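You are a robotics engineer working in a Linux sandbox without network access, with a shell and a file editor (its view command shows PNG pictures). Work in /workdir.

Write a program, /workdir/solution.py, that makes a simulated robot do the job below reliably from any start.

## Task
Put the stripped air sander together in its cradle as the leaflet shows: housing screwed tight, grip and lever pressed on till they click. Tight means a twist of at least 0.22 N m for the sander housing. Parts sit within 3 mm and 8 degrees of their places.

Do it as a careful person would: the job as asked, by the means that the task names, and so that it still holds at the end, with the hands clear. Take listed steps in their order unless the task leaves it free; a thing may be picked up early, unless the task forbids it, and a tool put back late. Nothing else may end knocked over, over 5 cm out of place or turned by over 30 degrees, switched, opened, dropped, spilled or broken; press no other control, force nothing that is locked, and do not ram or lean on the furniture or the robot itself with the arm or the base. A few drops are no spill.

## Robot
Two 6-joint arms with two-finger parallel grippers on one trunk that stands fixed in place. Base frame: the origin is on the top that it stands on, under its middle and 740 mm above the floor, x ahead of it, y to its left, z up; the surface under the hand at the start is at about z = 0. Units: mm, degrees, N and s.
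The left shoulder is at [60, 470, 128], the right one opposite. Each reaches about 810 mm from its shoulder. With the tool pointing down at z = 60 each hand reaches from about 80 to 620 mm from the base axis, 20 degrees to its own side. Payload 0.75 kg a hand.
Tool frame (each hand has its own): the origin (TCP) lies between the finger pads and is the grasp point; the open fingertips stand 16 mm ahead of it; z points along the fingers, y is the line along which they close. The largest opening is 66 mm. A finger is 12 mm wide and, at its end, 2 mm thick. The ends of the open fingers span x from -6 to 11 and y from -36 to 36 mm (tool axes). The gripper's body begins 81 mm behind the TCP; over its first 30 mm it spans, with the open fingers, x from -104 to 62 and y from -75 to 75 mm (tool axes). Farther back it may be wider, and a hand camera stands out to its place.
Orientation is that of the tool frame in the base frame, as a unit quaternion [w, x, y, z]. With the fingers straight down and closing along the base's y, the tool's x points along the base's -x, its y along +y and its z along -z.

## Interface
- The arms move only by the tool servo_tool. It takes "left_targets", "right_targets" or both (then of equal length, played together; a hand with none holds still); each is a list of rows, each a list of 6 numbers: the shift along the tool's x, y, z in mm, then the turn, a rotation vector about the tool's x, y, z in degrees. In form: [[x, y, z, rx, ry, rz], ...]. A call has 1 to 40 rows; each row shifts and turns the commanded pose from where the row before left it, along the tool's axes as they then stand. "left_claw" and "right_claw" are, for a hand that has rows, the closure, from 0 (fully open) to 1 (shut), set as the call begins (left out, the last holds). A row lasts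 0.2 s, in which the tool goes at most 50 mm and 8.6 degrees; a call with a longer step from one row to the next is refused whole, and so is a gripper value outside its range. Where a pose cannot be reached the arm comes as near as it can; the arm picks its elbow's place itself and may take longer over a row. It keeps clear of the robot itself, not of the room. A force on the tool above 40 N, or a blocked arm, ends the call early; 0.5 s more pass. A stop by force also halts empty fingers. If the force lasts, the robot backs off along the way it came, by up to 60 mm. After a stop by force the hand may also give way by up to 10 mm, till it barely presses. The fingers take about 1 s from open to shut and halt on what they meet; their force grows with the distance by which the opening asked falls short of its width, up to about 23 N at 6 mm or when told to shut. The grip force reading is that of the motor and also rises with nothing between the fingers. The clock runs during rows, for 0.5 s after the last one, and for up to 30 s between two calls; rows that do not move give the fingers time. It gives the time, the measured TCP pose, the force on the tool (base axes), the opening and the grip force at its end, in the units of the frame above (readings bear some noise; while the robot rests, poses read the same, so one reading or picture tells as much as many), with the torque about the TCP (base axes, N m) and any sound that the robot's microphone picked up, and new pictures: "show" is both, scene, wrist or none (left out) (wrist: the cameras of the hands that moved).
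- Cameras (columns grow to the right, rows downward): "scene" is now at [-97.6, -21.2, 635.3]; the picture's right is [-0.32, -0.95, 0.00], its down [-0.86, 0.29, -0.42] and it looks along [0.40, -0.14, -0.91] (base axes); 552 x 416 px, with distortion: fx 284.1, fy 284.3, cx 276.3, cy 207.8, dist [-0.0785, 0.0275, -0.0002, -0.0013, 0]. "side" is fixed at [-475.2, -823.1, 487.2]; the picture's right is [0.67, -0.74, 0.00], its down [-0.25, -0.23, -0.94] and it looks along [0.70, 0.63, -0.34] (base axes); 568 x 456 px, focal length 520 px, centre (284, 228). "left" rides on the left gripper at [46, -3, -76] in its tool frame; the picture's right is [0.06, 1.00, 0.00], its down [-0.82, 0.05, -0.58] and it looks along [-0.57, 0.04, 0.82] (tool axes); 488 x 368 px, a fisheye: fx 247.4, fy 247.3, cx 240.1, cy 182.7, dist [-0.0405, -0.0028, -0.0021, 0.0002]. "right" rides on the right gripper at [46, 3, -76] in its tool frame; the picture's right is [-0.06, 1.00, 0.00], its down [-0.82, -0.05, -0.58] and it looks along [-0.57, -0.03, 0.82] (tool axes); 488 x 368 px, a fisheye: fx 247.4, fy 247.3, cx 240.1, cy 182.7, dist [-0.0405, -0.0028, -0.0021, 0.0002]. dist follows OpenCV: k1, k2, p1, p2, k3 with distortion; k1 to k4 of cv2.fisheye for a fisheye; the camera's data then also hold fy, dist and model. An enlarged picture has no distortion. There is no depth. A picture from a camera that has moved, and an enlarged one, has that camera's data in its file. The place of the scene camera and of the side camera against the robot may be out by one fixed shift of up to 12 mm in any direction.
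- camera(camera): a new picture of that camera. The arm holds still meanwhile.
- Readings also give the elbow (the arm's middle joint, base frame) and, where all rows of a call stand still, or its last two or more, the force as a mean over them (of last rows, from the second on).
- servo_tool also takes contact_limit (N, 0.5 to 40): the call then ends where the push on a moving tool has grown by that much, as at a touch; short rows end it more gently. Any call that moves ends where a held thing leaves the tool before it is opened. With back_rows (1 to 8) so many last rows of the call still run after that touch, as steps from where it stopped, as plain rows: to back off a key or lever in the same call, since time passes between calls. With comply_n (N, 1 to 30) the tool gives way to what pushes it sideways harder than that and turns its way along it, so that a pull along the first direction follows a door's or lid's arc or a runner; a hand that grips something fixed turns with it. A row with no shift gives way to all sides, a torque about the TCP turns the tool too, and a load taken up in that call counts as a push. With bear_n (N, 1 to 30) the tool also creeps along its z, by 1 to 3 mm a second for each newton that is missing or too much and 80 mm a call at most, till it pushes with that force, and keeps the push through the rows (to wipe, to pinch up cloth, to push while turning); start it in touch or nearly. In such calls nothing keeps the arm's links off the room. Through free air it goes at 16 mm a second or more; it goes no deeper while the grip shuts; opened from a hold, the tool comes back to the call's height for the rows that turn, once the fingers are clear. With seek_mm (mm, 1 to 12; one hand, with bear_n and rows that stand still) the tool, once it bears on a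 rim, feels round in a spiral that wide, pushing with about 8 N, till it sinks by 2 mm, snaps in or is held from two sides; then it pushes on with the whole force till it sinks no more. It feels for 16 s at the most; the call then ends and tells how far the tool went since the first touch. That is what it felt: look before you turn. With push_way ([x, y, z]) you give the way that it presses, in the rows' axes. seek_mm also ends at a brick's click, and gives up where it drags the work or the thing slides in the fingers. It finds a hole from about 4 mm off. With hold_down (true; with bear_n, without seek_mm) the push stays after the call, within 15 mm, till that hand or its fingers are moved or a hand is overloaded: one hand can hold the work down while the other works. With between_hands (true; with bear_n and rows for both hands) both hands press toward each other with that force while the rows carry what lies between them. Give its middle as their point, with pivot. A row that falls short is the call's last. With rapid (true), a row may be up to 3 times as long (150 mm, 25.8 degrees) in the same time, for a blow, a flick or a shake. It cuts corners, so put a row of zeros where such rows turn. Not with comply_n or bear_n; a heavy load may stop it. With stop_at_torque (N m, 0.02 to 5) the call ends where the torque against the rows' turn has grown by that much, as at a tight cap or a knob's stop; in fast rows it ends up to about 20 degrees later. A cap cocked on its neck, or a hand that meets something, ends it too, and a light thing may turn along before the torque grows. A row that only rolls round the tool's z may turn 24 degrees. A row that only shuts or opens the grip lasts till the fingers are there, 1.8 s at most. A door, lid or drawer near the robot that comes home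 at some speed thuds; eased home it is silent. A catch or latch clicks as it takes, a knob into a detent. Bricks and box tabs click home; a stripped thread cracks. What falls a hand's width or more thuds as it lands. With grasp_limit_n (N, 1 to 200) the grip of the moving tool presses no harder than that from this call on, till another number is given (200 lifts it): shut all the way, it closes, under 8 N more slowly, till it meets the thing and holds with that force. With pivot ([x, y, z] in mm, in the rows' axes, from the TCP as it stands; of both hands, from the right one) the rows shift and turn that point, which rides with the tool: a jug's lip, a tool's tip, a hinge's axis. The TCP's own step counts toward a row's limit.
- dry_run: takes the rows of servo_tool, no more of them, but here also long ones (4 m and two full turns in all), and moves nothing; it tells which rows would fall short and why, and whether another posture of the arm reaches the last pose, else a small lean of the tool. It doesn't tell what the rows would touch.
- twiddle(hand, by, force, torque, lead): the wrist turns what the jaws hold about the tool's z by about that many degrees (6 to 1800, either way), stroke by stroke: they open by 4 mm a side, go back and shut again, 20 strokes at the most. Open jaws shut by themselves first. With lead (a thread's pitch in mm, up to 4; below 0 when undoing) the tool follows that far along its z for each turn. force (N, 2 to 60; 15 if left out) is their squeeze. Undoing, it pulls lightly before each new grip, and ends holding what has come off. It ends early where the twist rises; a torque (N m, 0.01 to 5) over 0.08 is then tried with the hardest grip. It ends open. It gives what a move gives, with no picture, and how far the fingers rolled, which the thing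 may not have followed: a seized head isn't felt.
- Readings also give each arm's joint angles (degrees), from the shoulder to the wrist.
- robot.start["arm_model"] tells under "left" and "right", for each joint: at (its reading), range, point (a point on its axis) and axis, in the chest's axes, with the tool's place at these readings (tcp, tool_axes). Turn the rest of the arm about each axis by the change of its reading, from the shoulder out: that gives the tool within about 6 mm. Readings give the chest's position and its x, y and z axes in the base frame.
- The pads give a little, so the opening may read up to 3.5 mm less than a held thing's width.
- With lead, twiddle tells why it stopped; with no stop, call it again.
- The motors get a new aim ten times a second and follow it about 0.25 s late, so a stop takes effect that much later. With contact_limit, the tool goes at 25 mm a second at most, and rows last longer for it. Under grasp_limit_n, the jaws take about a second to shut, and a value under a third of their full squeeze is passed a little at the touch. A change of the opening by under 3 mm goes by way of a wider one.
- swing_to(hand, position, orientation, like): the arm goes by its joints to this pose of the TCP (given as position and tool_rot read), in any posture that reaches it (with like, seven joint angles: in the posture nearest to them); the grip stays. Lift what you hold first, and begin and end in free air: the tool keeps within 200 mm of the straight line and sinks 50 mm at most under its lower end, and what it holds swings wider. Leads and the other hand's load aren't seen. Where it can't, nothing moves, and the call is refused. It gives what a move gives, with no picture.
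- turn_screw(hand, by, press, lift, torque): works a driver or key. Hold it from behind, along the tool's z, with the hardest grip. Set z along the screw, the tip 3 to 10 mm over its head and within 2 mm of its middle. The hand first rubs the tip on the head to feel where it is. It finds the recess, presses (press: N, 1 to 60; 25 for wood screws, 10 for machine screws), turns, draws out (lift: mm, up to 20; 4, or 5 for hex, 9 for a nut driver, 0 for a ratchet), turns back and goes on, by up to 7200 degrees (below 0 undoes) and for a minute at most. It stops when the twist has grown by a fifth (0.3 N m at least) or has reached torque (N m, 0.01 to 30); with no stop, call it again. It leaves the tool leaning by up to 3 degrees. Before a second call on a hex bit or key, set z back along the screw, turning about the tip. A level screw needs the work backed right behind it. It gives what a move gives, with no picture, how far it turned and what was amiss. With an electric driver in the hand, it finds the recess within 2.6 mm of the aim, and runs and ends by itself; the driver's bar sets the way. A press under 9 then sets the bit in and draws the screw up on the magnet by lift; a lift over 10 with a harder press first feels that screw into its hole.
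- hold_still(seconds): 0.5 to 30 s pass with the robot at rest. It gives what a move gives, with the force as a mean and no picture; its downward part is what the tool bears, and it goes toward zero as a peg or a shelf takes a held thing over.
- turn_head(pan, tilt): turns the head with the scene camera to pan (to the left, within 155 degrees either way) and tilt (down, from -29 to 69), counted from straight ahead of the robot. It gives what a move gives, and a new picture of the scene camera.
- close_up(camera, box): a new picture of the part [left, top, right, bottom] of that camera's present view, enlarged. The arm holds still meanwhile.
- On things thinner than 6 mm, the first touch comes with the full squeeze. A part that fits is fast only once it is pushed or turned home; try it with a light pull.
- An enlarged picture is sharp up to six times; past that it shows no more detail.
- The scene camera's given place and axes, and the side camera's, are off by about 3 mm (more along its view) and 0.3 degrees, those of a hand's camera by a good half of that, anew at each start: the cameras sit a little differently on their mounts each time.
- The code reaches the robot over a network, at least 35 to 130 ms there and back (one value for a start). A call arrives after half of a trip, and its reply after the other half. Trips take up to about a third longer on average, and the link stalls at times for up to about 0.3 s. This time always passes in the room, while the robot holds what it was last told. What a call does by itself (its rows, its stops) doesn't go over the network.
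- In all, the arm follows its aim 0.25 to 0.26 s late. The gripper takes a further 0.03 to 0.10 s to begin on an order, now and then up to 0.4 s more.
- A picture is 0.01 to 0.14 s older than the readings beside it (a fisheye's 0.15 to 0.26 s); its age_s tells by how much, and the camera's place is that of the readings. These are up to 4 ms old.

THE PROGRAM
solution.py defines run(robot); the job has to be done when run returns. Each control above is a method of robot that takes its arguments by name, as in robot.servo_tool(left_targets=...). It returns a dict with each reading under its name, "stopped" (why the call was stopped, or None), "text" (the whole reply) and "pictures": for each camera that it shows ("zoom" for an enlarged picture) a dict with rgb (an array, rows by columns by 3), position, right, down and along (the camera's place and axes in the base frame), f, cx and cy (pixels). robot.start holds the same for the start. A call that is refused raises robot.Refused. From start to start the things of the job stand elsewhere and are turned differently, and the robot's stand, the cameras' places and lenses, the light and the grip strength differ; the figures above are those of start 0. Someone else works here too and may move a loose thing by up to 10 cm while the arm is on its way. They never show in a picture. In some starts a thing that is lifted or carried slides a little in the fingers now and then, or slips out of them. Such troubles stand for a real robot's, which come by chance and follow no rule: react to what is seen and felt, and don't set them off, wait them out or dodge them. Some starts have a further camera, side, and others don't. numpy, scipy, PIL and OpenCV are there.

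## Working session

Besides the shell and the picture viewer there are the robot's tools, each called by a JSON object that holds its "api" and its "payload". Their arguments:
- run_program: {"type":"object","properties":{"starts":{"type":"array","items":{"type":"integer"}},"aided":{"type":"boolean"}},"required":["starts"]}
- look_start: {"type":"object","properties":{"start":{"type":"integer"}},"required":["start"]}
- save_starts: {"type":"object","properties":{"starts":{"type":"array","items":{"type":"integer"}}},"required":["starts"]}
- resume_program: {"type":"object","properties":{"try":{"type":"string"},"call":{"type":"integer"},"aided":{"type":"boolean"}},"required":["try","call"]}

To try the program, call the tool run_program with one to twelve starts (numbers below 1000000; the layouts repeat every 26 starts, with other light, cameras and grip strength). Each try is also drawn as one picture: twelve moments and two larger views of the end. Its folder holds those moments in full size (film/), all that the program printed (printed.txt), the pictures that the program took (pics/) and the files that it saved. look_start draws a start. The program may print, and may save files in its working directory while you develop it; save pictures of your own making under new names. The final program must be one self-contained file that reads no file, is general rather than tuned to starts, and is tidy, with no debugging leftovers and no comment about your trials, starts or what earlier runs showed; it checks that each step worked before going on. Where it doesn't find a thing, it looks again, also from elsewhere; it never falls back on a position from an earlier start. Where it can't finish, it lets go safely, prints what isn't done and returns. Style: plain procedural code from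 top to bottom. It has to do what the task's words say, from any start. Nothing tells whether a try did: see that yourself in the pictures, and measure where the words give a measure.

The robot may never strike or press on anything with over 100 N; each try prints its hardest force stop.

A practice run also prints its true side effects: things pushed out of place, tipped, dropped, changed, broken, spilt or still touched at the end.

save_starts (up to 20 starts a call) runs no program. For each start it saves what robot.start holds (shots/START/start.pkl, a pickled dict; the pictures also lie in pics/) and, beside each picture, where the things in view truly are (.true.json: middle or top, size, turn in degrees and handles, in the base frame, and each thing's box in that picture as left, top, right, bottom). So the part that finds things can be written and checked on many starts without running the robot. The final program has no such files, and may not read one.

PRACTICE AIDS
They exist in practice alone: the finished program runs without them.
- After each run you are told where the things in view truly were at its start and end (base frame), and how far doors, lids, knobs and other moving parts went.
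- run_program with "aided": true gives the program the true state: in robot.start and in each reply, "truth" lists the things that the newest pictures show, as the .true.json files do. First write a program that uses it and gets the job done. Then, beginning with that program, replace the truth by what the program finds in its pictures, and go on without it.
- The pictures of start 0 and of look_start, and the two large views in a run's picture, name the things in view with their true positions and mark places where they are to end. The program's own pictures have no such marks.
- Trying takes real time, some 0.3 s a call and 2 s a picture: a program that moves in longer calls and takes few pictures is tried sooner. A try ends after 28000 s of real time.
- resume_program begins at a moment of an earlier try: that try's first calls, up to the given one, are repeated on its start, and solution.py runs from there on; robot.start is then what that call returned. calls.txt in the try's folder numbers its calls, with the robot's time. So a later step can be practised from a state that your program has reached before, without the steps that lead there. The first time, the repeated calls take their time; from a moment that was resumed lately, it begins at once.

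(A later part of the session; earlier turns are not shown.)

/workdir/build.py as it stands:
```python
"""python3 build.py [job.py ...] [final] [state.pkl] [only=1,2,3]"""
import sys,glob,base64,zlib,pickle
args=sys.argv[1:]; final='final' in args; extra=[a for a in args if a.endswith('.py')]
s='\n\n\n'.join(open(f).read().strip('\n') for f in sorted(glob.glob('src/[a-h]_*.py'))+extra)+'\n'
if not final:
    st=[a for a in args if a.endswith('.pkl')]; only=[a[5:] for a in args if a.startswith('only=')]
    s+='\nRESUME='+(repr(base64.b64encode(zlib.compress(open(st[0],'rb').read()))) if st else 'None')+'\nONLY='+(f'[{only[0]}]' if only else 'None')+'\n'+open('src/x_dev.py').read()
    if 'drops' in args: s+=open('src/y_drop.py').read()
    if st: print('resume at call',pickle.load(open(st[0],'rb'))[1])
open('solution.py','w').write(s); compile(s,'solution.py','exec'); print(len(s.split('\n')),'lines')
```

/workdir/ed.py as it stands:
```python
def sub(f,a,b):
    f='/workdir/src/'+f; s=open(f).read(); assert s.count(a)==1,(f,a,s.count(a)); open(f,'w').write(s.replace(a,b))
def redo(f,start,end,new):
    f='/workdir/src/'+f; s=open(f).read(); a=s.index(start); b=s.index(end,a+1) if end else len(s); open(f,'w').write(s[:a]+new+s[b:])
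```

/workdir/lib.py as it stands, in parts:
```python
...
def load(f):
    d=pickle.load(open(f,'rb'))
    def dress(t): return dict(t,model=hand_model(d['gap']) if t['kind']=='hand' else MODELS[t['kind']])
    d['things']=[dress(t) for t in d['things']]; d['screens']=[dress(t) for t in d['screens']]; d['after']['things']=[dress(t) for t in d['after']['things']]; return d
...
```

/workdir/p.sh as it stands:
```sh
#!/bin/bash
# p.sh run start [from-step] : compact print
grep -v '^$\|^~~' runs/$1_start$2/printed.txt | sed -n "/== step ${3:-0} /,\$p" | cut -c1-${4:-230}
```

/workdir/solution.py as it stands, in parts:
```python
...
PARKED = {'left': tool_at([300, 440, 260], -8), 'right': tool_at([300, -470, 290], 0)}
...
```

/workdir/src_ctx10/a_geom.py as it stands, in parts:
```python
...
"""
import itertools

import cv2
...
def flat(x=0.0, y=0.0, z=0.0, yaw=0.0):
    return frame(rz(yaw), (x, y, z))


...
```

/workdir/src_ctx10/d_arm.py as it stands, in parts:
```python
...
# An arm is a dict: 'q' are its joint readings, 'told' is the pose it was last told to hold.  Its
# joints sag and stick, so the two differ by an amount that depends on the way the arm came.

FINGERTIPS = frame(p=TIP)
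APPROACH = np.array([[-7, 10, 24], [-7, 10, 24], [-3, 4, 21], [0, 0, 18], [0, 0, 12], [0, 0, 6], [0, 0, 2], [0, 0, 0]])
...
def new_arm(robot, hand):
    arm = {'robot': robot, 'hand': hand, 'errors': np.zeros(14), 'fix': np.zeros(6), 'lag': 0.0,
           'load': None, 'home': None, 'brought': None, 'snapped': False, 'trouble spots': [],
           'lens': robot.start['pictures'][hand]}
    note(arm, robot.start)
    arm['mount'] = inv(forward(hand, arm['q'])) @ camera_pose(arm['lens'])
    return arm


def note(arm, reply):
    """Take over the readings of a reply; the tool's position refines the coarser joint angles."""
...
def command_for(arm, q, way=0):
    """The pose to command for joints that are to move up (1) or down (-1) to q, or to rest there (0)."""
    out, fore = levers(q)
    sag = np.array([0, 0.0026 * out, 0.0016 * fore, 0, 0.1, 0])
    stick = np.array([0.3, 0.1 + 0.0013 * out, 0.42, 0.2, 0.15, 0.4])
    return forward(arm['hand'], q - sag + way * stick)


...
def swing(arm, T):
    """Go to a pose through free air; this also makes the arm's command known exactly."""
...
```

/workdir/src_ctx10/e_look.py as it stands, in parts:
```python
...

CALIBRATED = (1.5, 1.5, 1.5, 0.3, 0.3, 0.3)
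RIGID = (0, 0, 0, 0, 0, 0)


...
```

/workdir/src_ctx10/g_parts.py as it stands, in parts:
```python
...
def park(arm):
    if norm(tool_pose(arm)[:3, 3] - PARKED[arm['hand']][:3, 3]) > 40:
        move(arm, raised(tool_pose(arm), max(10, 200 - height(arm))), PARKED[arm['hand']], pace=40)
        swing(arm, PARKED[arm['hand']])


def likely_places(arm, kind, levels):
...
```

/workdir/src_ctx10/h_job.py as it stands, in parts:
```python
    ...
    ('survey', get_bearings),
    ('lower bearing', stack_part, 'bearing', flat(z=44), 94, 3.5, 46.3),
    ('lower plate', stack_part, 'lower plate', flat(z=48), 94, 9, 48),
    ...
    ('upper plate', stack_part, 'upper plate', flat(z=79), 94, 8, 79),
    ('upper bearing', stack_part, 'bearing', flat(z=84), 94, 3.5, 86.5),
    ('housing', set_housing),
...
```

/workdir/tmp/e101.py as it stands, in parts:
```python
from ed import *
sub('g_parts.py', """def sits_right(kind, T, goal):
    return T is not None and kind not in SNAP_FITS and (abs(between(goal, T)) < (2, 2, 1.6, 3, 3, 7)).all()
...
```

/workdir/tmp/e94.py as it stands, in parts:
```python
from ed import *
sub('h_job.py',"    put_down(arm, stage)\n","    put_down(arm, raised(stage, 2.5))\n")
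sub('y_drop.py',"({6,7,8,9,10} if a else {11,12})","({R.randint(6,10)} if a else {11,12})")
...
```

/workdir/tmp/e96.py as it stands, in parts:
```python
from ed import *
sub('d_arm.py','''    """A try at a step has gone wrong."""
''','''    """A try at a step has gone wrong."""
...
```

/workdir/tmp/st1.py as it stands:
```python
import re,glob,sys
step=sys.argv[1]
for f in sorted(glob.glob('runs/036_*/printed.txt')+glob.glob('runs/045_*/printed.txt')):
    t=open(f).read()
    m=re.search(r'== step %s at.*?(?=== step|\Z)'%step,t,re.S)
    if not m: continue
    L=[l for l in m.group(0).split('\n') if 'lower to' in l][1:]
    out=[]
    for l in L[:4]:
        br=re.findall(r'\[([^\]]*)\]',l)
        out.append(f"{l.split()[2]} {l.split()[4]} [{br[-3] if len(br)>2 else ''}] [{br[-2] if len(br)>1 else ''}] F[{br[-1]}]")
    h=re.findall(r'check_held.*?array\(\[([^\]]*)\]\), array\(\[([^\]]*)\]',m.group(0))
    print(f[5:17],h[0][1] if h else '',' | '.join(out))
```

```bash
cd /workdir && ./p.sh 045 137 2 250 | head -40; ./p.sh 045 137 13 250 | head -30;  ./p.sh 045 141 3 250 | head -30
```

```text
== step 2 at call 84 t 106.0
   [f022_lowerplate c87]  lower plate m1.00/261 [-0.21  0.68 -0.11  0.    0.   -1.51]
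   [f023_upperplate c87]  upper plate m0.80/296 
   [f024_lowerplate c90]  lower plate m0.93/261 [ 0.48  0.16  1.2   0.    0.   -0.31]
   [f025_upperplate c90]  upper plate m0.75/296 
   settle c91 True [0.5 0.3 3.3] [0.  0.  0.2]
   lower to 19.1 c96 True [-0.3  0.1 13.7] [ 0.2 -0.3  6.1] [-0.  -0.2  1.5] [ 0.1 -0.3  0.5] [-0.6  0.4 -1.3] [ 0.2 -0.1  0.2] F [0.8, 0.3, 2.1]
   take_hold c98 49.1
   <servo_tool c100> | stopped in row 8 (left hand): the held thing left the tool; the commanded pose is now the measured one
lower plate: the part has slipped out of the fingers
   [f026_foot c109] [ 0.14 -0.13 -0.    0.05  0.04  0.04] cradle m1.00/103  foot m0.93/188 [-0.01  0.1   0.    0.    0.   -0.15]
   [f027_lowerplate c109]  lower plate m0.41/234 [-0.52  0.69 -1.24 -1.2  -0.49 -1.69]
   [f028_lowerplate c109]  lower plate m0.40/247 [ 0.41 -0.04  1.15 -0.52 -0.24  0.2 ]
   [f029_lowerplate c109]  lower plate m0.36/245 [-0.39  0.4   0.41 -0.43 -0.99 -0.69]
   [f030_lowerplate c109]  lower plate m0.34/248 [-0.28 -0.05 -0.42  1.13  1.02 -0.51]
   [f031_lowerplate c109]  lower plate m0.32/232 [-0.   -0.64  0.89 -0.22 -0.13  0.98]
   [f032_lowerplate c109]  lower plate m0.35/231 [-0.26 -0.03  2.12 -1.09 -0.37  1.13]
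   [f033_lowerplate c109]  lower plate m0.39/225 [-0.1  -0.34 -1.03  0.21 -0.12 -0.97]
   [f034_lowerplate c109]  lower plate m0.36/232 [ 0.22 -0.44 -0.26  0.3  -0.21  0.49]
   [f035_lowerplate c109]  lower plate m0.34/213 [-0.07  0.03 -1.71  0.26  0.04 -0.1 ]
   [f036_lowerplate c109]  lower plate m0.31/208 [-0.13 -0.4  -0.37  0.32  0.23  0.8 ]
   [f037_lowerplate c109]  lower plate m0.28/190 [-0.3  -0.19 -1.34  0.33  0.42 -0.8 ]
   [f038_lowerplate c109]  lower plate m0.29/208 [-0.29  0.06 -0.48 -0.15 -0.09  0.27]
   [f039_lowerplate c109]  lower plate m0.19/181 [ 0.49  0.21  0.42 -0.12 -0.52 -0.1 ]
   [f040_lowerplate c109]  lower plate m0.26/201 [-0.25 -0.38  0.23  0.03 -0.09 -0.48]
   inspect c109 ('lower plate', None, None)
   [f041_lowerplate c112]  lower plate m0.93/261 [ 0.28  0.65 -0.05  0.    0.   -0.65]
   [f042_upperplate c112]  upper plate m0.75/296 
   [f043_lowerplate c115]  lower plate m0.94/261 [ 0.69 -0.15  1.02  0.    0.   -0.31]
   [f044_upperplate c115]  upper plate m0.75/296 
   settle c116 True [-0.2 -0.2  2.5] [ 0.  -0.1 -0. ]
   lower to 19.0 c120 True [-0.1 -0.  13.4] [-0.2  0.4  6.4] [-0.7 -0.4  0.8] [-0.4 -0.5 -0.1] [ 0.2 -0.2  0.2] F [0.4, -0.2, 1.6]
   take_hold c122 49.3
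   [f045_foot c127] [-0.42 -0.09 -0.19  0.01 -0.04 -0.03] cradle m0.99/89  foot m0.88/161 [-0.   -0.07  0.    0.    0.    0.1 ]
   [f046_lowerplate c127]  lower plate m0.94/261 [-3.18 -0.6   0.09 -0.32 -0.26 -0.93]
   check_held c127 (array([ 2.37,  0.09, 14.77]), array([ 0.15,  0.06, -0.99]), 49.1)
   settle c128 True [ 0.1 -0.3  0.9] [ 0.2 -0.1  0. ]
   lower to 50.4 c144 True [-0.3  0.4 44.5] [-0.3  0.2 40.6] [-0.2 -0.1 37.8] [-0.5  0.4 34.1] [-0.2  0.1 32. ] [ 0.2  0.3 28.3] [ 0.2  0.  25.7] [ 0.   0.  22.3] [ 0.  -0.2 18.5] [ 0.   0.2 15.5] [-0.2  0.7 11.2] [-0.   0.5  8.3] [-0.1  0.5  4.9] [-
   [f047_foot c150] [ 0.18  0.16  0.1  -0.04  0.04  0.05] cradle m1.00/129  foot m0.90/209 [-0.32  0.31  0.    0.    0.   -0.12]
   [f048_lowerplate c150]  lower plate m0.97/241 [ 0.12  0.03 -0.19 -0.02 -0.5  -0.72]
== step 13 at call 464 t 615.1
   [f103_housing c478]  housing m0.75/417 [-0.07  1.04 -0.43  0.    0.   -1.05]
   [f104_housing c481]  housing m0.08/358 [ 2.22 -2.59 -2.15  0.    0.   -0.15]
   [f105_housing c481]  housing m0.15/359 [ 1.7  -2.05 -1.12  1.65  0.99  0.34]
   [f106_housing c481]  housing m0.08/305 [-0.97 -0.11 -4.04  0.76 -3.69 -1.68]
   [f107_housing c481]  housing m0.06/343 [ 0.03  2.89  0.88 -2.06  0.46  0.82]
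   [f108_housing c481]  housing m0.03/431 [-0.56 -0.01 -2.14 -0.75  0.99  0.32]
   [f109_housing c481]  housing m0.06/322 [ 2.29 -3.53  4.74 -1.87 -1.41  1.4 ]
   [f110_housing c481]  housing m0.09/349 [-0.5  -1.52  5.11  3.52  0.17 -0.3 ]
   [f111_housing c481]  housing m0.05/305 [-0.23  0.45 -3.25 -1.5   0.9  -4.24]
   [f112_housing c481]  housing m0.03/326 [-1.09 -0.25 -0.69 -0.41  1.8   0.18]
   [f113_housing c481]  housing m0.07/333 [ 0.48  1.39  6.9   1.26  3.74 -1.1 ]
   [f114_housing c481]  housing m0.06/321 [ 0.81 -0.76 -0.19  2.38  1.89  1.33]
housing: the housing is no longer where it was
   [f115_housing c498]  housing m0.80/421 [ 1.09  0.63 -0.42  0.    0.   -0.2 ]
   [f116_housing c501]  housing m0.89/375 [-0.85  0.68 -0.61  0.    0.    0.13]
   settle c504 True [0.8 0.7 3.2] [ 0.3 -1.1  1.4] [-0.3  0.6  0.7] [ 0.2 -0.   0.2]
   lower to 47.0 c508 True [-0.7  0.2 19.4] [ 0.1  0.6 11.5] [-1.2 -0.1  3.9] [-0.9  0.   0.4] [0.1 0.  0.1] F [0.5, 0.5, 2.3]
   take_hold c510 59.6
   [f117_foot c515] [-0.01  0.1  -0.04  0.02  0.01 -0.03] cradle m0.99/93  foot m0.94/49 [-0.09  0.1   0.    0.    0.    0.  ]
   [f118_housing c515]  housing m0.85/356 [-1.49 -0.31  0.27 -0.22 -0.    1.11]
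   check_held c515 (array([ 0.46, -0.3 , 63.21]), array([-0.01, -0.  , -1.  ]), 59.6)
   settle c516 True [ 0.3 -0.4  0.1] [-0.2  0.1  0.4]
   lower to 43.0 c534 False [ 0.4 -0.1 52.8] [ 0.5 -0.6 48.2] [ 0.2 -0.5 44.7] [ 0.4 -0.4 41.7] [ 0.7  0.2 39. ] [ 0.7 -0.1 35.1] [ 0.2 -1.2 29.7] [ 0.5 -0.9 27.6] [ 0.4 -1.1 23.4] [ 0.1 -1.6 20.9] [ 0.6 -1.2 17.7] [ 0.2 -1.2 13.3] [ 0.  -1.2 10.1] [
   [f119_foot c540] [ 0.02  0.01  0.25  0.02  0.01 -0.05] cradle m0.95/132  foot m0.95/60 [ 0.24 -0.6   0.    0.    0.    0.  ]
   [f120_housing c540]  housing m0.88/382 [ 0.05 -0.21  0.28 -0.23 -0.07  0.36]
   inspect c540 ('housing', array([ 0.05, -0.21,  0.28, -0.23, -0.07,  0.36]), array([44.28, -1.64]))
== step 14 at call 540 t 716.7
   [f121_foot c544] [-0.33 -0.08 -0.1   0.12 -0.01  0.02] cradle m1.00/117  foot m0.78/83 [ 0.33 -0.    0.    0.    0.   -0.05]
   [f122_housing c544]  housing m0.90/344 [-0.18  0.28  0.04  0.19 -0.22 -0.1 ]
== step 3 at call 124 t 155.9
   [f031_cylinder c127]  cylinder m0.89/333 [-0.12  1.03 -0.1   0.    0.   -0.33]
   [f032_cylinder c130]  cylinder m0.80/333 [-0.65 -0.3   0.46  0.    0.   -0.97]
   settle c131 True [-0.2  0.   3.4] [ 0.   0.1 -0. ]
   lower to 26.4 c136 True [ 0.2  0.2 19.4] [ 0.   0.2 11.7] [0.5 0.5 3.3] [0.4 0.4 1.5] [-0.5  0.2  0.1] [ 0.1 -0.1  0.2] F [1.8, 0.2, 3.3]
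   take_hold c138 49.0
   <servo_tool c139> | stopped in row 10 (left hand): the held thing left the tool; the commanded pose is now the measured one
cylinder: the cylinder has slipped out of the fingers
   [f033_cylinder c147]  cylinder m0.90/333 [ 0.44 -0.05 -0.08  0.    0.   -1.21]
   [f034_cylinder c150]  cylinder m0.85/333 [-0.66 -0.66  0.37  0.    0.    1.43]
   settle c151 True [-0.3 -0.2  3. ] [-0.   0.1  0.5]
   lower to 26.3 c156 True [-0.7  0.4 19.1] [-0.6  0.4 11.1] [-0.5  0.2  3.5] [-0.4  0.   1.7] [-0.2 -0.2 -0.6] [ 0. -0.  1.] F [0.5, 0.0, 1.4]
   take_hold c158 49.0
   [f035_foot c163] [ 0.06  0.24 -0.2   0.04 -0.16 -0.06] cradle m0.99/81  foot m0.81/144 [0.01 0.15 0.   0.   0.   0.01]
   [f036_cylinder c163]  cylinder m0.67/333 [-1.31 -0.65 -0.22 -0.29 -0.23 -0.09]
   check_held c163 (array([ 5.47,  0.03, 22.14]), array([ 0.35,  0.13, -0.93]), 49.0)
   settle c164 True [-0.2  0.1  0.8] [ 0.2 -0.   0.2]
   lower to 57.5 c175 True [-0.   0.2 29.9] [-0.2  0.8 25.7] [-0.4  0.5 23.1] [-0.5  0.7 19.5] [-0.6  0.8 16.6] [-0.6  0.6 13.3] [-0.6  0.6 10. ] [-0.7  0.7  6.9] [-0.7  0.6  2.8] [-0.6  0.5  2. ] [-0.6  0.6  0.4] [ 0.1 -0.1  0.5] F [0.6, -1.6, 1.6]
   [f037_foot c181] [-0.31  0.18  0.05 -0.08  0.09  0.08] cradle m1.00/117  foot m0.87/176 [-0.08  0.27  0.    0.    0.   -0.05]
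   [f038_cylinder c181]  cylinder m0.89/327 [-0.87  0.63 -0.55 -0.37  0.05  2.35]
   inspect c181 ('cylinder', array([-0.87,  0.63, -0.55, -0.37,  0.05,  2.35]), array([56.45,  2.35]))
== step 4 at call 181 t 233.2
   [f039_rotor c184]  rotor m0.68/158 [0.42 0.06 0.02 0.   0.   0.87]
   [f040_rotor c187]  rotor m0.82/158 [-1.29  0.5   0.25  0.    0.    1.04]
   settle c188 True [-0.1 -0.7  2.7] [0.  0.3 0.5]
   lower to 34.3 c192 True [-0.4 -0.1 11.4] [-0.4  0.1  2.7] [-0.5 -0.   1.2] [-0.5 -0.   0.3] [0.2 0.3 0.7] F [0.1, -1.2, 2.0]
   take_hold c194 30.8
   [f041_foot c199] [-0.15  0.03 -0.13  0.06 -0.03  0.03] cradle m1.00/92  foot m0.80/140 [ 0.03  0.1   0.    0.    0.   -0.11]
   [f042_rotor c199]  rotor m0.08/155 [ 0.23 -0.56  0.06 -0.06  0.35 -0.09]
   [f043_rotor c199]  rotor m0.92/155 [-0.69  0.17 -0.34 -1.84 -0.76 -0.27]
```

```bash
cd /workdir && grep "lower to 44.8 c231" runs/045_start135/printed.txt | sed 's/.*\(.\{160\}\)$/\1/'; for r in 036_start3{1,5} 045_start13{0,2,7,9}; do grep -m1 "inspect.*bearing" runs/$r/printed.txt; done; for k in 2 3 4 11 12; do echo step $k; python3 tmp/st1.py $k | awk -F'|' 'NF>1' | cut -c1-330; done
```

```text
 -0.1 17.3] [ 0.3 -0.1 13.9] [0.1 0.4 9.4] [0.2 0.2 5.8] [ 0.3 -0.1  2.7] [ 0.5 -0.2  1.9] [ 0.5 -0.5  1.9] [ 0.3 -0.9  2. ] [-0.1 -0.2  0.4] F [0.5, -1.7, 9.0]
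   inspect c85 ('bearing', array([ 0.1 , -0.03, -0.88,  0.15,  0.  ,  0.  ]), array([43.12,  0.  ]))
   inspect c118 ('bearing', array([-0.22,  0.03, -1.45,  0.06, -0.03, -0.  ]), array([42.55, -0.  ]))
   inspect c84 ('bearing', array([-0.09, -0.16, -0.19,  0.11,  0.08, -0.  ]), array([43.81, -0.  ]))
   inspect c82 ('bearing', array([-0.4 , -0.33, -1.04,  0.24,  0.04, -0.  ]), array([42.96, -0.  ]))
   inspect c84 ('bearing', array([ 0.15,  0.24, -0.28, -0.15,  0.01, -0.  ]), array([43.72, -0.  ]))
   inspect c85 ('bearing', array([-0.13,  0.06, -0.39, -0.04, -0.04, -0.  ]), array([43.61, -0.  ]))
step 2
045_start137  0.15,  0.06, -0.99 19.0 True [-0.4 -0.5 -0.1] [ 0.2 -0.2  0.2] F[0.4, -0.2, 1.6] | 50.4 True [-0.3  0.1 -0.8] [ 0.1 -0.2  0.3] F[1.1, -0.5, 0.9]
step 3
045_start141  0.35,  0.13, -0.93 26.3 True [-0.2 -0.2 -0.6] [ 0. -0.  1.] F[0.5, 0.0, 1.4] | 57.5 True [-0.6  0.6  0.4] [ 0.1 -0.1  0.5] F[0.6, -1.6, 1.6]
step 4
036_start30/  0.15,  0.07, -0.99 65.3 False [-0.1 -0.8 12.9] [0.3 0.1 0.1] F[0.2, -0.4, 6.9] | 65.3 False [ 0.  -1.5 11.8] [-0.1 -0.2  0.3] F[0.5, -0.5, 12.2] | 65.3 False [ 0.2 -1.8 11.6] [-0.7 -0.4  0.4] F[0.0, -0.4, 12.5] | 65.3 True [-0.9 -0.2 -0.3] [ 0.2 -0.1  0.3] F[0.2, 0.8, 0.4]
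036_start31/  0.29,  0.07, -0.95 66.0 False [-0.  -1.2 12.1] [-0.  -0.2  0.4] F[0.2, -3.6, 8.8] | 66.0 False [-0.2 -0.5 11. ] [-0.1 -0.3  0.6] F[0.5, -0.6, 11.3] | 66.0 False [-0.  -0.7 10.9] [-0.2 -0.4  0.7] F[-1.5, 4.6, 11.3] | 66.0 True [-0.5  0.1  0.3] [ 0.4 -0.1  0.4] F[1.8, -5.4, 1.6]
step 11
step 12
036_start35/  0.14,  0.06, -0.99 84.5 False [0.7 0.2 6.1] [ 0.  -0.2  0. ] F[2.8, -5.0, 3.1] | 84.5 False [ 1.4 -1.2  6.6] [-1.3 -0.7 -0. ] F[-1.5, 2.5, 14.9] | 84.5 False [ 1.4 -1.3  6.6] [-1.8 -1.  -0. ] F[-0.4, 3.1, 16.8]
```

```bash
cd /workdir && for k in 12 11 2; do echo step $k; python3 tmp/st1.py $k | cut -c1-100; done
```

```text
step 12
036_start26/  0.28,  0.08, -0.96 85.0 False [-0.2 -0.5  0.7] [-0.2 -0.3  0.2] F[0.2, 0.5, 7.9]
036_start27/  0.35,  0.14, -0.93 85.4 True [-0.1 -0.6  0.4] [-0.2 -0.2  0.2] F[1.9, -4.0, 9.8]
036_start28/  0.33,  0.11, -0.94 85.3 False [ 0.6 -0.9  2.2] [ 0.1 -0.2  0. ] F[1.7, -2.1, 9.0]
036_start29/  0.14,  0.06, -0.99 84.5 False [-0.1 -0.6  0.7] [-0. -0. -0.] F[1.6, -2.2, 11.2]
036_start30/  0.15,  0.07, -0.99 84.5 True [-0.2 -0.3  0.5] [ 0.  -0.1 -0. ] F[0.6, -2.0, 5.9]
036_start31/  0.29,  0.08, -0.95 85.0 False [-0.1 -0.6  1.3] [-0.2 -0.1  0.2] F[1.1, -3.1, 10.4]
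036_start32/  0.14,  0.06, -0.99 84.5 True [-0.3 -0.6  0.1] [ 0.1 -0.   0.1] F[2.2, -4.7, 7.1]
036_start33/  0.15,  0.06, -0.99 84.5 True [-0.2 -0.1  0.2] [ 0.1 -0.2  0. ] F[1.9, -3.1, 5.7]
036_start34/  0.27,  0.08, -0.96 84.9 True [-0.3 -0.5  0.4] [ 0.2 -0.3  0.2] F[1.6, -4.2, 6.6]
036_start35/  0.14,  0.06, -0.99 84.5 False [0.7 0.2 6.1] [ 0.  -0.2  0. ] F[2.8, -5.0, 3.1] | 84.5 
036_start36/  0.15,  0.06, -0.99 84.5 False [-0.6 -0.5  0.7] [-0.2 -0.2  0.2] F[1.9, -3.0, 11.4]
036_start37/  0.35,  0.15, -0.92 85.4 False [ 0.  -0.7  0.9] [-0.1 -0.   0.4] F[0.0, 0.4, 9.8]
045_start130  0.28,  0.08, -0.96 85.0 False [-0.2 -0.6  1.8] [-0.  -0.2  0.3] F[0.2, -1.1, 7.8]
045_start131  0.35,  0.15, -0.93 85.4 False [-0.1 -0.7  1.3] [ 0.  -0.1  0.2] F[1.1, -1.1, 7.9]
045_start132  0.33,  0.13, -0.94 85.3 True [-0.3 -0.   0. ] [ 0.2 -0.1  0.2] F[0.5, 1.1, 3.6]
045_start133  0.14,  0.06, -0.99 84.5 False [-0.3 -0.7  1. ] [-0.4 -0.4 -0. ] F[1.8, -1.9, 11.7]
045_start134  0.15,  0.07, -0.99 84.5 False [-0.2 -0.8  1.9] [-0.2 -0.3 -0.1] F[0.1, -1.5, 11.2]
045_start135  0.29,  0.08, -0.95 85.0 True [-0.2 -0.3  0.3] [ 0.1 -0.2  0.1] F[1.5, -3.6, 6.9]
045_start136  0.14,  0.06, -0.99 84.5 True [-0.7 -0.4  0.4] [ 0.2 -0.2  0.2] F[1.8, -0.3, 2.4]
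045_start137  0.16,  0.06, -0.99 84.5 False [ 0.1 -0.4  0.8] [ 0.1 -0.1 -0.1] F[-0.5, 1.3, 10.5]
045_start138  0.27,  0.08, -0.96 85.0 False [-0.4 -0.8  1.7] [-0.5 -0.3  0.2] F[0.9, -1.7, 10.2]
045_start139  0.15,  0.06, -0.99 84.5 True [-0.   0.2  0.3] [ 0.3 -0.1  0.1] F[1.7, -0.3, 3.8]
045_start140  0.15,  0.06, -0.99 84.5 True [-0.2  0.   0.5] [ 0.2 -0.2  0.1] F[1.6, -1.6, 2.4]
045_start141  0.35,  0.14, -0.93 85.4 False [ 0.1 -0.7  0.8] [-0.1 -0.1  0.3] F[1.1, -0.9, 9.5]
step 11
036_start26/  0.28,  0.07, -0.96 81.0 True [-1.   0.2 -1. ] [ 0.5 -0.  -0. ] F[1.5, -3.7, 3.4]
036_start27/  0.34,  0.13, -0.93 81.4 True [-0.2 -0.2 -0.1] [ 0.3 -0.   0.3] F[1.4, -0.8, 1.1]
036_start28/  0.34,  0.12, -0.93 81.3 True [-0.1  0.3  0.5] [0.3 0.  0. ] F[1.1, -2.9, 0.9]
036_start29/  0.14,  0.06, -0.99 80.3 True [-0.1  0.1 -0.2] [ 0.1 -0.1  0.2] F[0.3, -0.4, 0.7]
036_start30/  0.16,  0.06, -0.99 80.4 True [-0.7  0.4  0.2] [ 0.1 -0.1 -0.2] F[2.2, -2.7, 1.9]
036_start31/  0.29,  0.08, -0.95 81.0 True [-0.2 -0.5  0.4] [ 0.4 -0.1  0.1] F[0.6, 0.5, 1.5]
036_start32/  0.15,  0.06, -0.99 80.3 True [-0.1  0.2  0.4] [ 0.2 -0.1  0.1] F[0.6, -1.7, 0.9]
036_start33/  0.16,  0.06, -0.99 80.4 True [-0.1 -0.1 -0.8] [0.2 0.1 0.1] F[0.2, -0.8, 0.4]
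036_start34/  0.27,  0.07, -0.96 81.0 True [-0.7  0.5 -0.1] [ 0.3 -0.1 -0. ] F[0.7, -3.4, 1.5]
036_start35/  0.14,  0.06, -0.99 80.3 True [0.2 0.5 0.3] [ 0.3 -0.2 -0.1] F[0.7, 0.4, 1.0]
036_start36/  0.15,  0.07, -0.99 80.4 True [-0.3 -0.3 -0.5] [ 0.3 -0.2 -0. ] F[0.8, -0.8, 1.0]
036_start37/  0.35,  0.14, -0.93 81.4 True [-0.3 -0.   0.3] [0.3 0.1 0.2] F[0.0, -0.9, 1.7]
045_start130  0.28,  0.08, -0.96 81.0 True [-0.1  0.3  0.3] [ 0.4 -0.1  0.1] F[0.2, 0.5, 0.7]
045_start131  0.35,  0.13, -0.93 81.4 True [-0.1  0.4 -0.3] [ 0.5 -0.3  0.1] F[1.1, -2.1, 0.8]
045_start132  0.33,  0.13, -0.93 81.3 True [-0.2 -0.4 -0.5] [0.4 0.1 0.1] F[0.4, 0.5, 0.2]
045_start133  0.14,  0.06, -0.99 80.3 True [-0.2  0.1  0.1] [ 0.1 -0.   0.1] F[0.3, -0.8, 1.0]
045_start134  0.15,  0.06, -0.99 80.4 True [-0.5 -0.6 -0.3] [ 0.4 -0.1  0.2] F[-0.5, 0.6, 1.4]
045_start135  0.29,  0.08, -0.95 81.0 True [-0.4  0.4  0.2] [ 0.4 -0.1 -0. ] F[0.3, -3.5, 1.0]
045_start136  0.14,  0.05, -0.99 80.3 True [-0.3 -0.2 -0.6] [ 0.4 -0.1 -0. ] F[0.9, -2.9, 2.3]
045_start137  0.16,  0.06, -0.99 80.4 True [ 0.   0.5 -0.6] [ 0.1 -0.2 -0. ] F[0.1, -0.1, 2.1]
045_start138  0.28,  0.07, -0.96 81.0 True [-0.5  0.3 -0.1] [ 0.4 -0.1 -0. ] F[0.5, -1.9, 0.4]
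045_start139  0.14,  0.05, -0.99 80.3 True [-0.1 -0.2 -0.2] [ 0.3 -0.1  0.2] F[1.5, 1.0, 1.5]
045_start140  0.15,  0.07, -0.99 80.4 True [-0.1  0.4 -0.5] [ 0.4  0.  -0.2] F[0.9, -1.8, 0.4]
045_start141  0.35,  0.13, -0.93 81.4 True [-0.3  0.1 -1. ] [ 0.1 -0.1  0.4] F[1.1, -2.6, 1.8]
step 2
036_start26/  0.27,  0.07, -0.96 51.0 True [-0.2  0.1 -0.3] [ 0.1 -0.2  0.2] F[1.5, -3.0, 0.7]
036_start27/  0.34,  0.13, -0.93 51.4 True [-0.5  0.5 -0. ] [ 0.1 -0.2  0.3] F[1.8, -1.7, 2.3]
036_start28/  0.33,  0.11, -0.94 51.3 True [-0.1  0.1  0.2] [ 0.1 -0.2  0.1] F[0.0, 1.3, 1.8]
036_start29/  0.13,  0.06, -0.99 50.3 True [-1.4  0.3 -0.3] [ 0.4 -0.  -0.2] F[1.2, -0.2, 0.5]
036_start30/  0.14,  0.08, -0.99 50.4 True [-0.6  0.8 -0.3] [ 0.1 -0.2  0.1] F[0.9, -0.5, 1.0]
036_start31/  0.3 ,  0.07, -0.95 51.0 True [-0.1  0.2 -0.2] [0.4 0.  0.6] F[0.4, -1.7, 1.5]
036_start32/  0.13,  0.06, -0.99 50.3 True [-1.5  0.1 -0.6] [ 0.  -0.2  0.2] F[0.6, 1.2, 2.3]
036_start33/  0.14,  0.06, -0.99 50.4 True [-0.7  0.5 -0.1] [ 0.1 -0.1  0.2] F[1.8, -0.9, 0.6]
036_start34/  0.26,  0.07, -0.96 50.9 True [-0.8 -0.2 -0.4] [ 0.3 -0.1 -0.2] F[1.7, -2.3, 1.4]
036_start35/  0.12,  0.06, -0.99 50.2 True [-0.1  0.8 -0.6] [-0.1 -0.1  0.2] F[2.8, -3.5, 1.2]
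036_start36/  0.14,  0.06, -0.99 50.3 True [-0.6 -0.  -0.6] [ 0.2 -0.2 -0.2] F[1.6, -2.5, 1.1]
036_start37/  0.35,  0.14, -0.93 51.4 True [-0.6  0.7 -0.4] [ 0.4 -0.1  0.5] F[0.5, -1.2, 2.7]
045_start130  0.28,  0.07, -0.96 51.0 True [-0.4  0.2 -1.5] [-0.  -0.2  0.2] F[0.5, -0.6, 2.1]
045_start131  0.35,  0.13, -0.93 51.4 True [-0.6  0.4 -0.6] [ 0.3 -0.2  0.3] F[-0.5, -0.3, 2.2]
045_start132  0.33,  0.12, -0.94 51.3 True [-0.2  0.   0.2] [0.3 0.  0. ] F[0.6, -0.5, 1.7]
045_start133  0.13,  0.05, -0.99 50.3 True [-1.4  0.6  0.3] [ 0.2 -0.1  0. ] F[0.9, -2.0, 0.7]
045_start134  0.14,  0.06, -0.99 50.3 True [-1.2  0.9 -1.2] [ 0.  -0.3  0.5] F[1.0, -3.4, 2.3]
045_start135  0.29,  0.07, -0.96 51.0 True [-0.2  1.2 -0.6] [ 0.4 -0.1  0.5] F[0.8, -3.0, 1.2]
045_start136  0.13,  0.05, -0.99 50.3 True [-1.   0.2  0.2] [ 0.2 -0.3 -0.1] F[0.0, 0.5, 0.5]
045_start137  0.15,  0.06, -0.99 19.0 True [-0.4 -0.5 -0.1] [ 0.2 -0.2  0.2] F[0.4, -0.2, 1.6] | 50.
045_start138  0.27,  0.08, -0.96 51.0 True [-1.2  0.5 -0.3] [ 0.2 -0.  -0.1] F[0.7, -2.3, 1.3]
045_start139  0.14,  0.06, -0.99 50.3 True [-0.4 -0.3 -0.5] [ 0.2 -0.3  0.1] F[0.9, 0.2, 0.2]
045_start140  0.14,  0.06, -0.99 50.3 True [-0.8 -0.4 -1. ] [ 0.2 -0.2 -0.1] F[1.0, -2.0, 1.2]
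045_start141  0.35,  0.13, -0.93 51.4 True [-0.4  0.1 -0.2] [ 0.5 -0.1  0.4] F[-0.4, 1.2, 0.6]
```

```bash
cd /workdir && grep -il "crack" runs/0{36,38,45}_*/printed.txt; grep -h "<.*>" runs/045_*/printed.txt | sed 's/ c[0-9]*>/>/; s/[0-9.]\+/N/g' | sort | uniq -c | sort -rn | head -20; python3 - <<'EOF'
import pickle,glob
for f in sorted(glob.glob('/workdir/shots/*/start.pkl')):
    s=pickle.load(open(f,'rb')); print(f.split('/')[-2],s['chest position'],s['chest axes'][0],list(s['pictures']),s['left_position'],s['right_position'])
EOF
```

```text
     24    <servo_tool> | heard: snap
     12    <servo_tool> | stopped in row N (right hand): the torque grew by the amount asked; the commanded pose is now the measured one
      2    <servo_tool> | stopped in row N (left hand): the held thing left the tool; the commanded pose is now the measured one
0 [0.0, 0.1, 128.1] [1.0, 0.0, 0.0] ['scene', 'right', 'left', 'side'] [396.9, 470.1, 293.8] [330.8, -411.6, 301.3]
1 [-0.1, -0.1, 128.0] [1.0, -0.0004, 0.0] ['scene', 'right', 'left', 'side'] [394.6, 471.3, 202.1] [358.1, -479.8, 309.1]
10 [0.2, -0.0, 128.0] [1.0, -0.0004, 0.0] ['scene', 'right', 'left', 'side'] [287.4, 1.2, 218.6] [374.8, -342.6, 253.1]
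11 [0.1, -0.1, 128.0] [1.0, -0.0004, 0.0] ['scene', 'right', 'left', 'side'] [396.2, 471.6, 276.0] [272.6, -349.5, 283.0]
12 [-0.1, 0.0, 127.8] [1.0, -0.0004, 0.0] ['scene', 'right', 'left', 'side'] [348.1, 52.9, 218.9] [303.7, -288.1, 322.5]
2 [0.3, -0.0, 127.9] [1.0, -0.0004, 0.0] ['scene', 'right', 'left', 'side'] [395.3, 468.9, 249.0] [364.2, -383.9, 255.5]
3 [0.0, 0.0, 128.0] [1.0, 0.0, 0.0] ['scene', 'right', 'left', 'side'] [345.3, 70.9, 219.5] [307.8, -282.9, 246.7]
4 [0.0, -0.1, 128.1] [1.0, -0.0004, 0.0] ['scene', 'right', 'left', 'side'] [396.2, 471.1, 265.0] [316.0, -274.1, 272.1]
5 [-0.2, 0.0, 127.9] [1.0, -0.0004, 0.0] ['scene', 'right', 'left', 'side'] [395.7, 471.5, 249.2] [354.6, -355.5, 256.3]
6 [-0.2, 0.2, 128.0] [1.0, -0.0004, 0.0] ['scene', 'right', 'left', 'side'] [286.2, 23.7, 219.1] [308.4, -283.2, 327.8]
7 [0.0, 0.0, 128.1] [1.0, -0.0004, 0.0] ['scene', 'right', 'left', 'side'] [284.7, 46.0, 262.9] [304.3, -287.6, 345.8]
8 [-0.0, -0.1, 128.2] [1.0, -0.0004, 0.0] ['scene', 'right', 'left', 'side'] [396.1, 468.5, 268.4] [363.0, -458.2, 275.3]
9 [-0.2, -0.1, 128.1] [1.0, -0.0004, 0.0] ['scene', 'right', 'left', 'side'] [287.4, 7.6, 219.0] [312.7, -278.1, 323.4]
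```

```bash
cd /workdir && cat > tmp/e102.py <<'EOF'
from ed import *
sub('h_job.py', "flat(z=44), 94, 3.5, 46.3)", "flat(z=44), 94, 3.5, 47.5)")
sub('h_job.py', "flat(z=84), 94, 3.5, 86.5)", "flat(z=84), 94, 3.5, 87.5)")
sub('a_geom.py', "import itertools\n", "import contextlib\nimport itertools\n")
sub('g_parts.py', """PARKED[arm['hand']], pace=40)
        swing(arm, PARKED[arm['hand']])
""", """PARKED[arm['hand']], pace=40)
        with contextlib.suppress(arm['robot'].Refused):
            swing(arm, PARKED[arm['hand']])
""")
sub('d_arm.py', """    note(arm, robot.start)
    arm['mount']""", """    note(arm, robot.start)
    arm['told'], arm['adrift'] = command_for(arm, arm['q']), True
    arm['mount']""")
sub('d_arm.py', """# joints sag and stick, so the two differ by an amount that depends on the way the arm came.
""", """# joints sag and stick, so the two differ by an amount that depends on the way the arm came.
# After a call that was cut short it is 'adrift': what it was told is then known only roughly.
""")
EOF
PYTHONPATH=. python3 tmp/e102.py && python3 build.py final && rm -rf src_ctx10 && cp -r src src_ctx10 && cp solution.py final_A.py && python3 - <<'EOF'
import ast,sys,re
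src=open('/workdir/solution.py').read(); t=ast.parse(src)
defs=[n.name for n in t.body if isinstance(n,(ast.FunctionDef,ast.ClassDef))]+[x.id for n in t.body if isinstance(n,ast.Assign) for x in n.targets if isinstance(x,ast.Name)]
for d in defs:
    if len(re.findall(r'\b'+d+r'\b',src))<2: print('unused',d)
print(len(defs), len(set(defs)))
EOF
```

```text
1511 lines
unused RIGID
170 170
```

```bash
cd /workdir && cat > tmp/e103.py <<'EOF'
from ed import *
sub('e_look.py', "RIGID = (0, 0, 0, 0, 0, 0)\n", "")
sub('e_look.py', "CALIBRATED = (1.5, 1.5, 1.5, 0.3, 0.3, 0.3)\n", "CALIBRATED = (1.5, 1.5, 1.5, 0.3, 0.3, 0.3)     # how far off the calibrated arm may still be\n")
EOF
PYTHONPATH=. python3 tmp/e103.py && python3 build.py final && rm -rf src_ctx10 && cp -r src src_ctx10 && cp solution.py final_A.py && python3 - <<'EOF'
import ast,builtins
src=open('/workdir/solution.py').read(); t=ast.parse(src)
# crude check for undefined names and unused locals/arguments
top=set(dir(builtins))
for n in t.body:
    if isinstance(n,(ast.FunctionDef,ast.ClassDef)): top.add(n.name)
    elif isinstance(n,ast.Assign): top|={x.id for tt in n.targets for x in ast.walk(tt) if isinstance(x,ast.Name)}
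    elif isinstance(n,(ast.Import,ast.ImportFrom)): top|={(a.asname or a.name) for a in n.names}
for n in t.body:
    if isinstance(n,ast.FunctionDef):
        st={x.id for x in ast.walk(n) if isinstance(x,ast.Name) and isinstance(x.ctx,ast.Store)}|{x.arg for x in ast.walk(n) if isinstance(x,ast.arg)}|{x.name for x in ast.walk(n) if isinstance(x,(ast.FunctionDef,ast.ExceptHandler)) and x.name and x is not n}
        ld={x.id for x in ast.walk(n) if isinstance(x,ast.Name) and isinstance(x.ctx,ast.Load)}
        if ld-st-top: print(n.name,'undefined',ld-st-top)
        if st-ld-{'_'}: print(n.name,'unused',st-ld-{'_'})
EOF
```

```text
1510 lines
scan unused {'score'}
get_bearings unused {'name'}
prepare_vanes unused {'name'}
tighten_housing unused {'name'}
prepare_lever unused {'name'}
```

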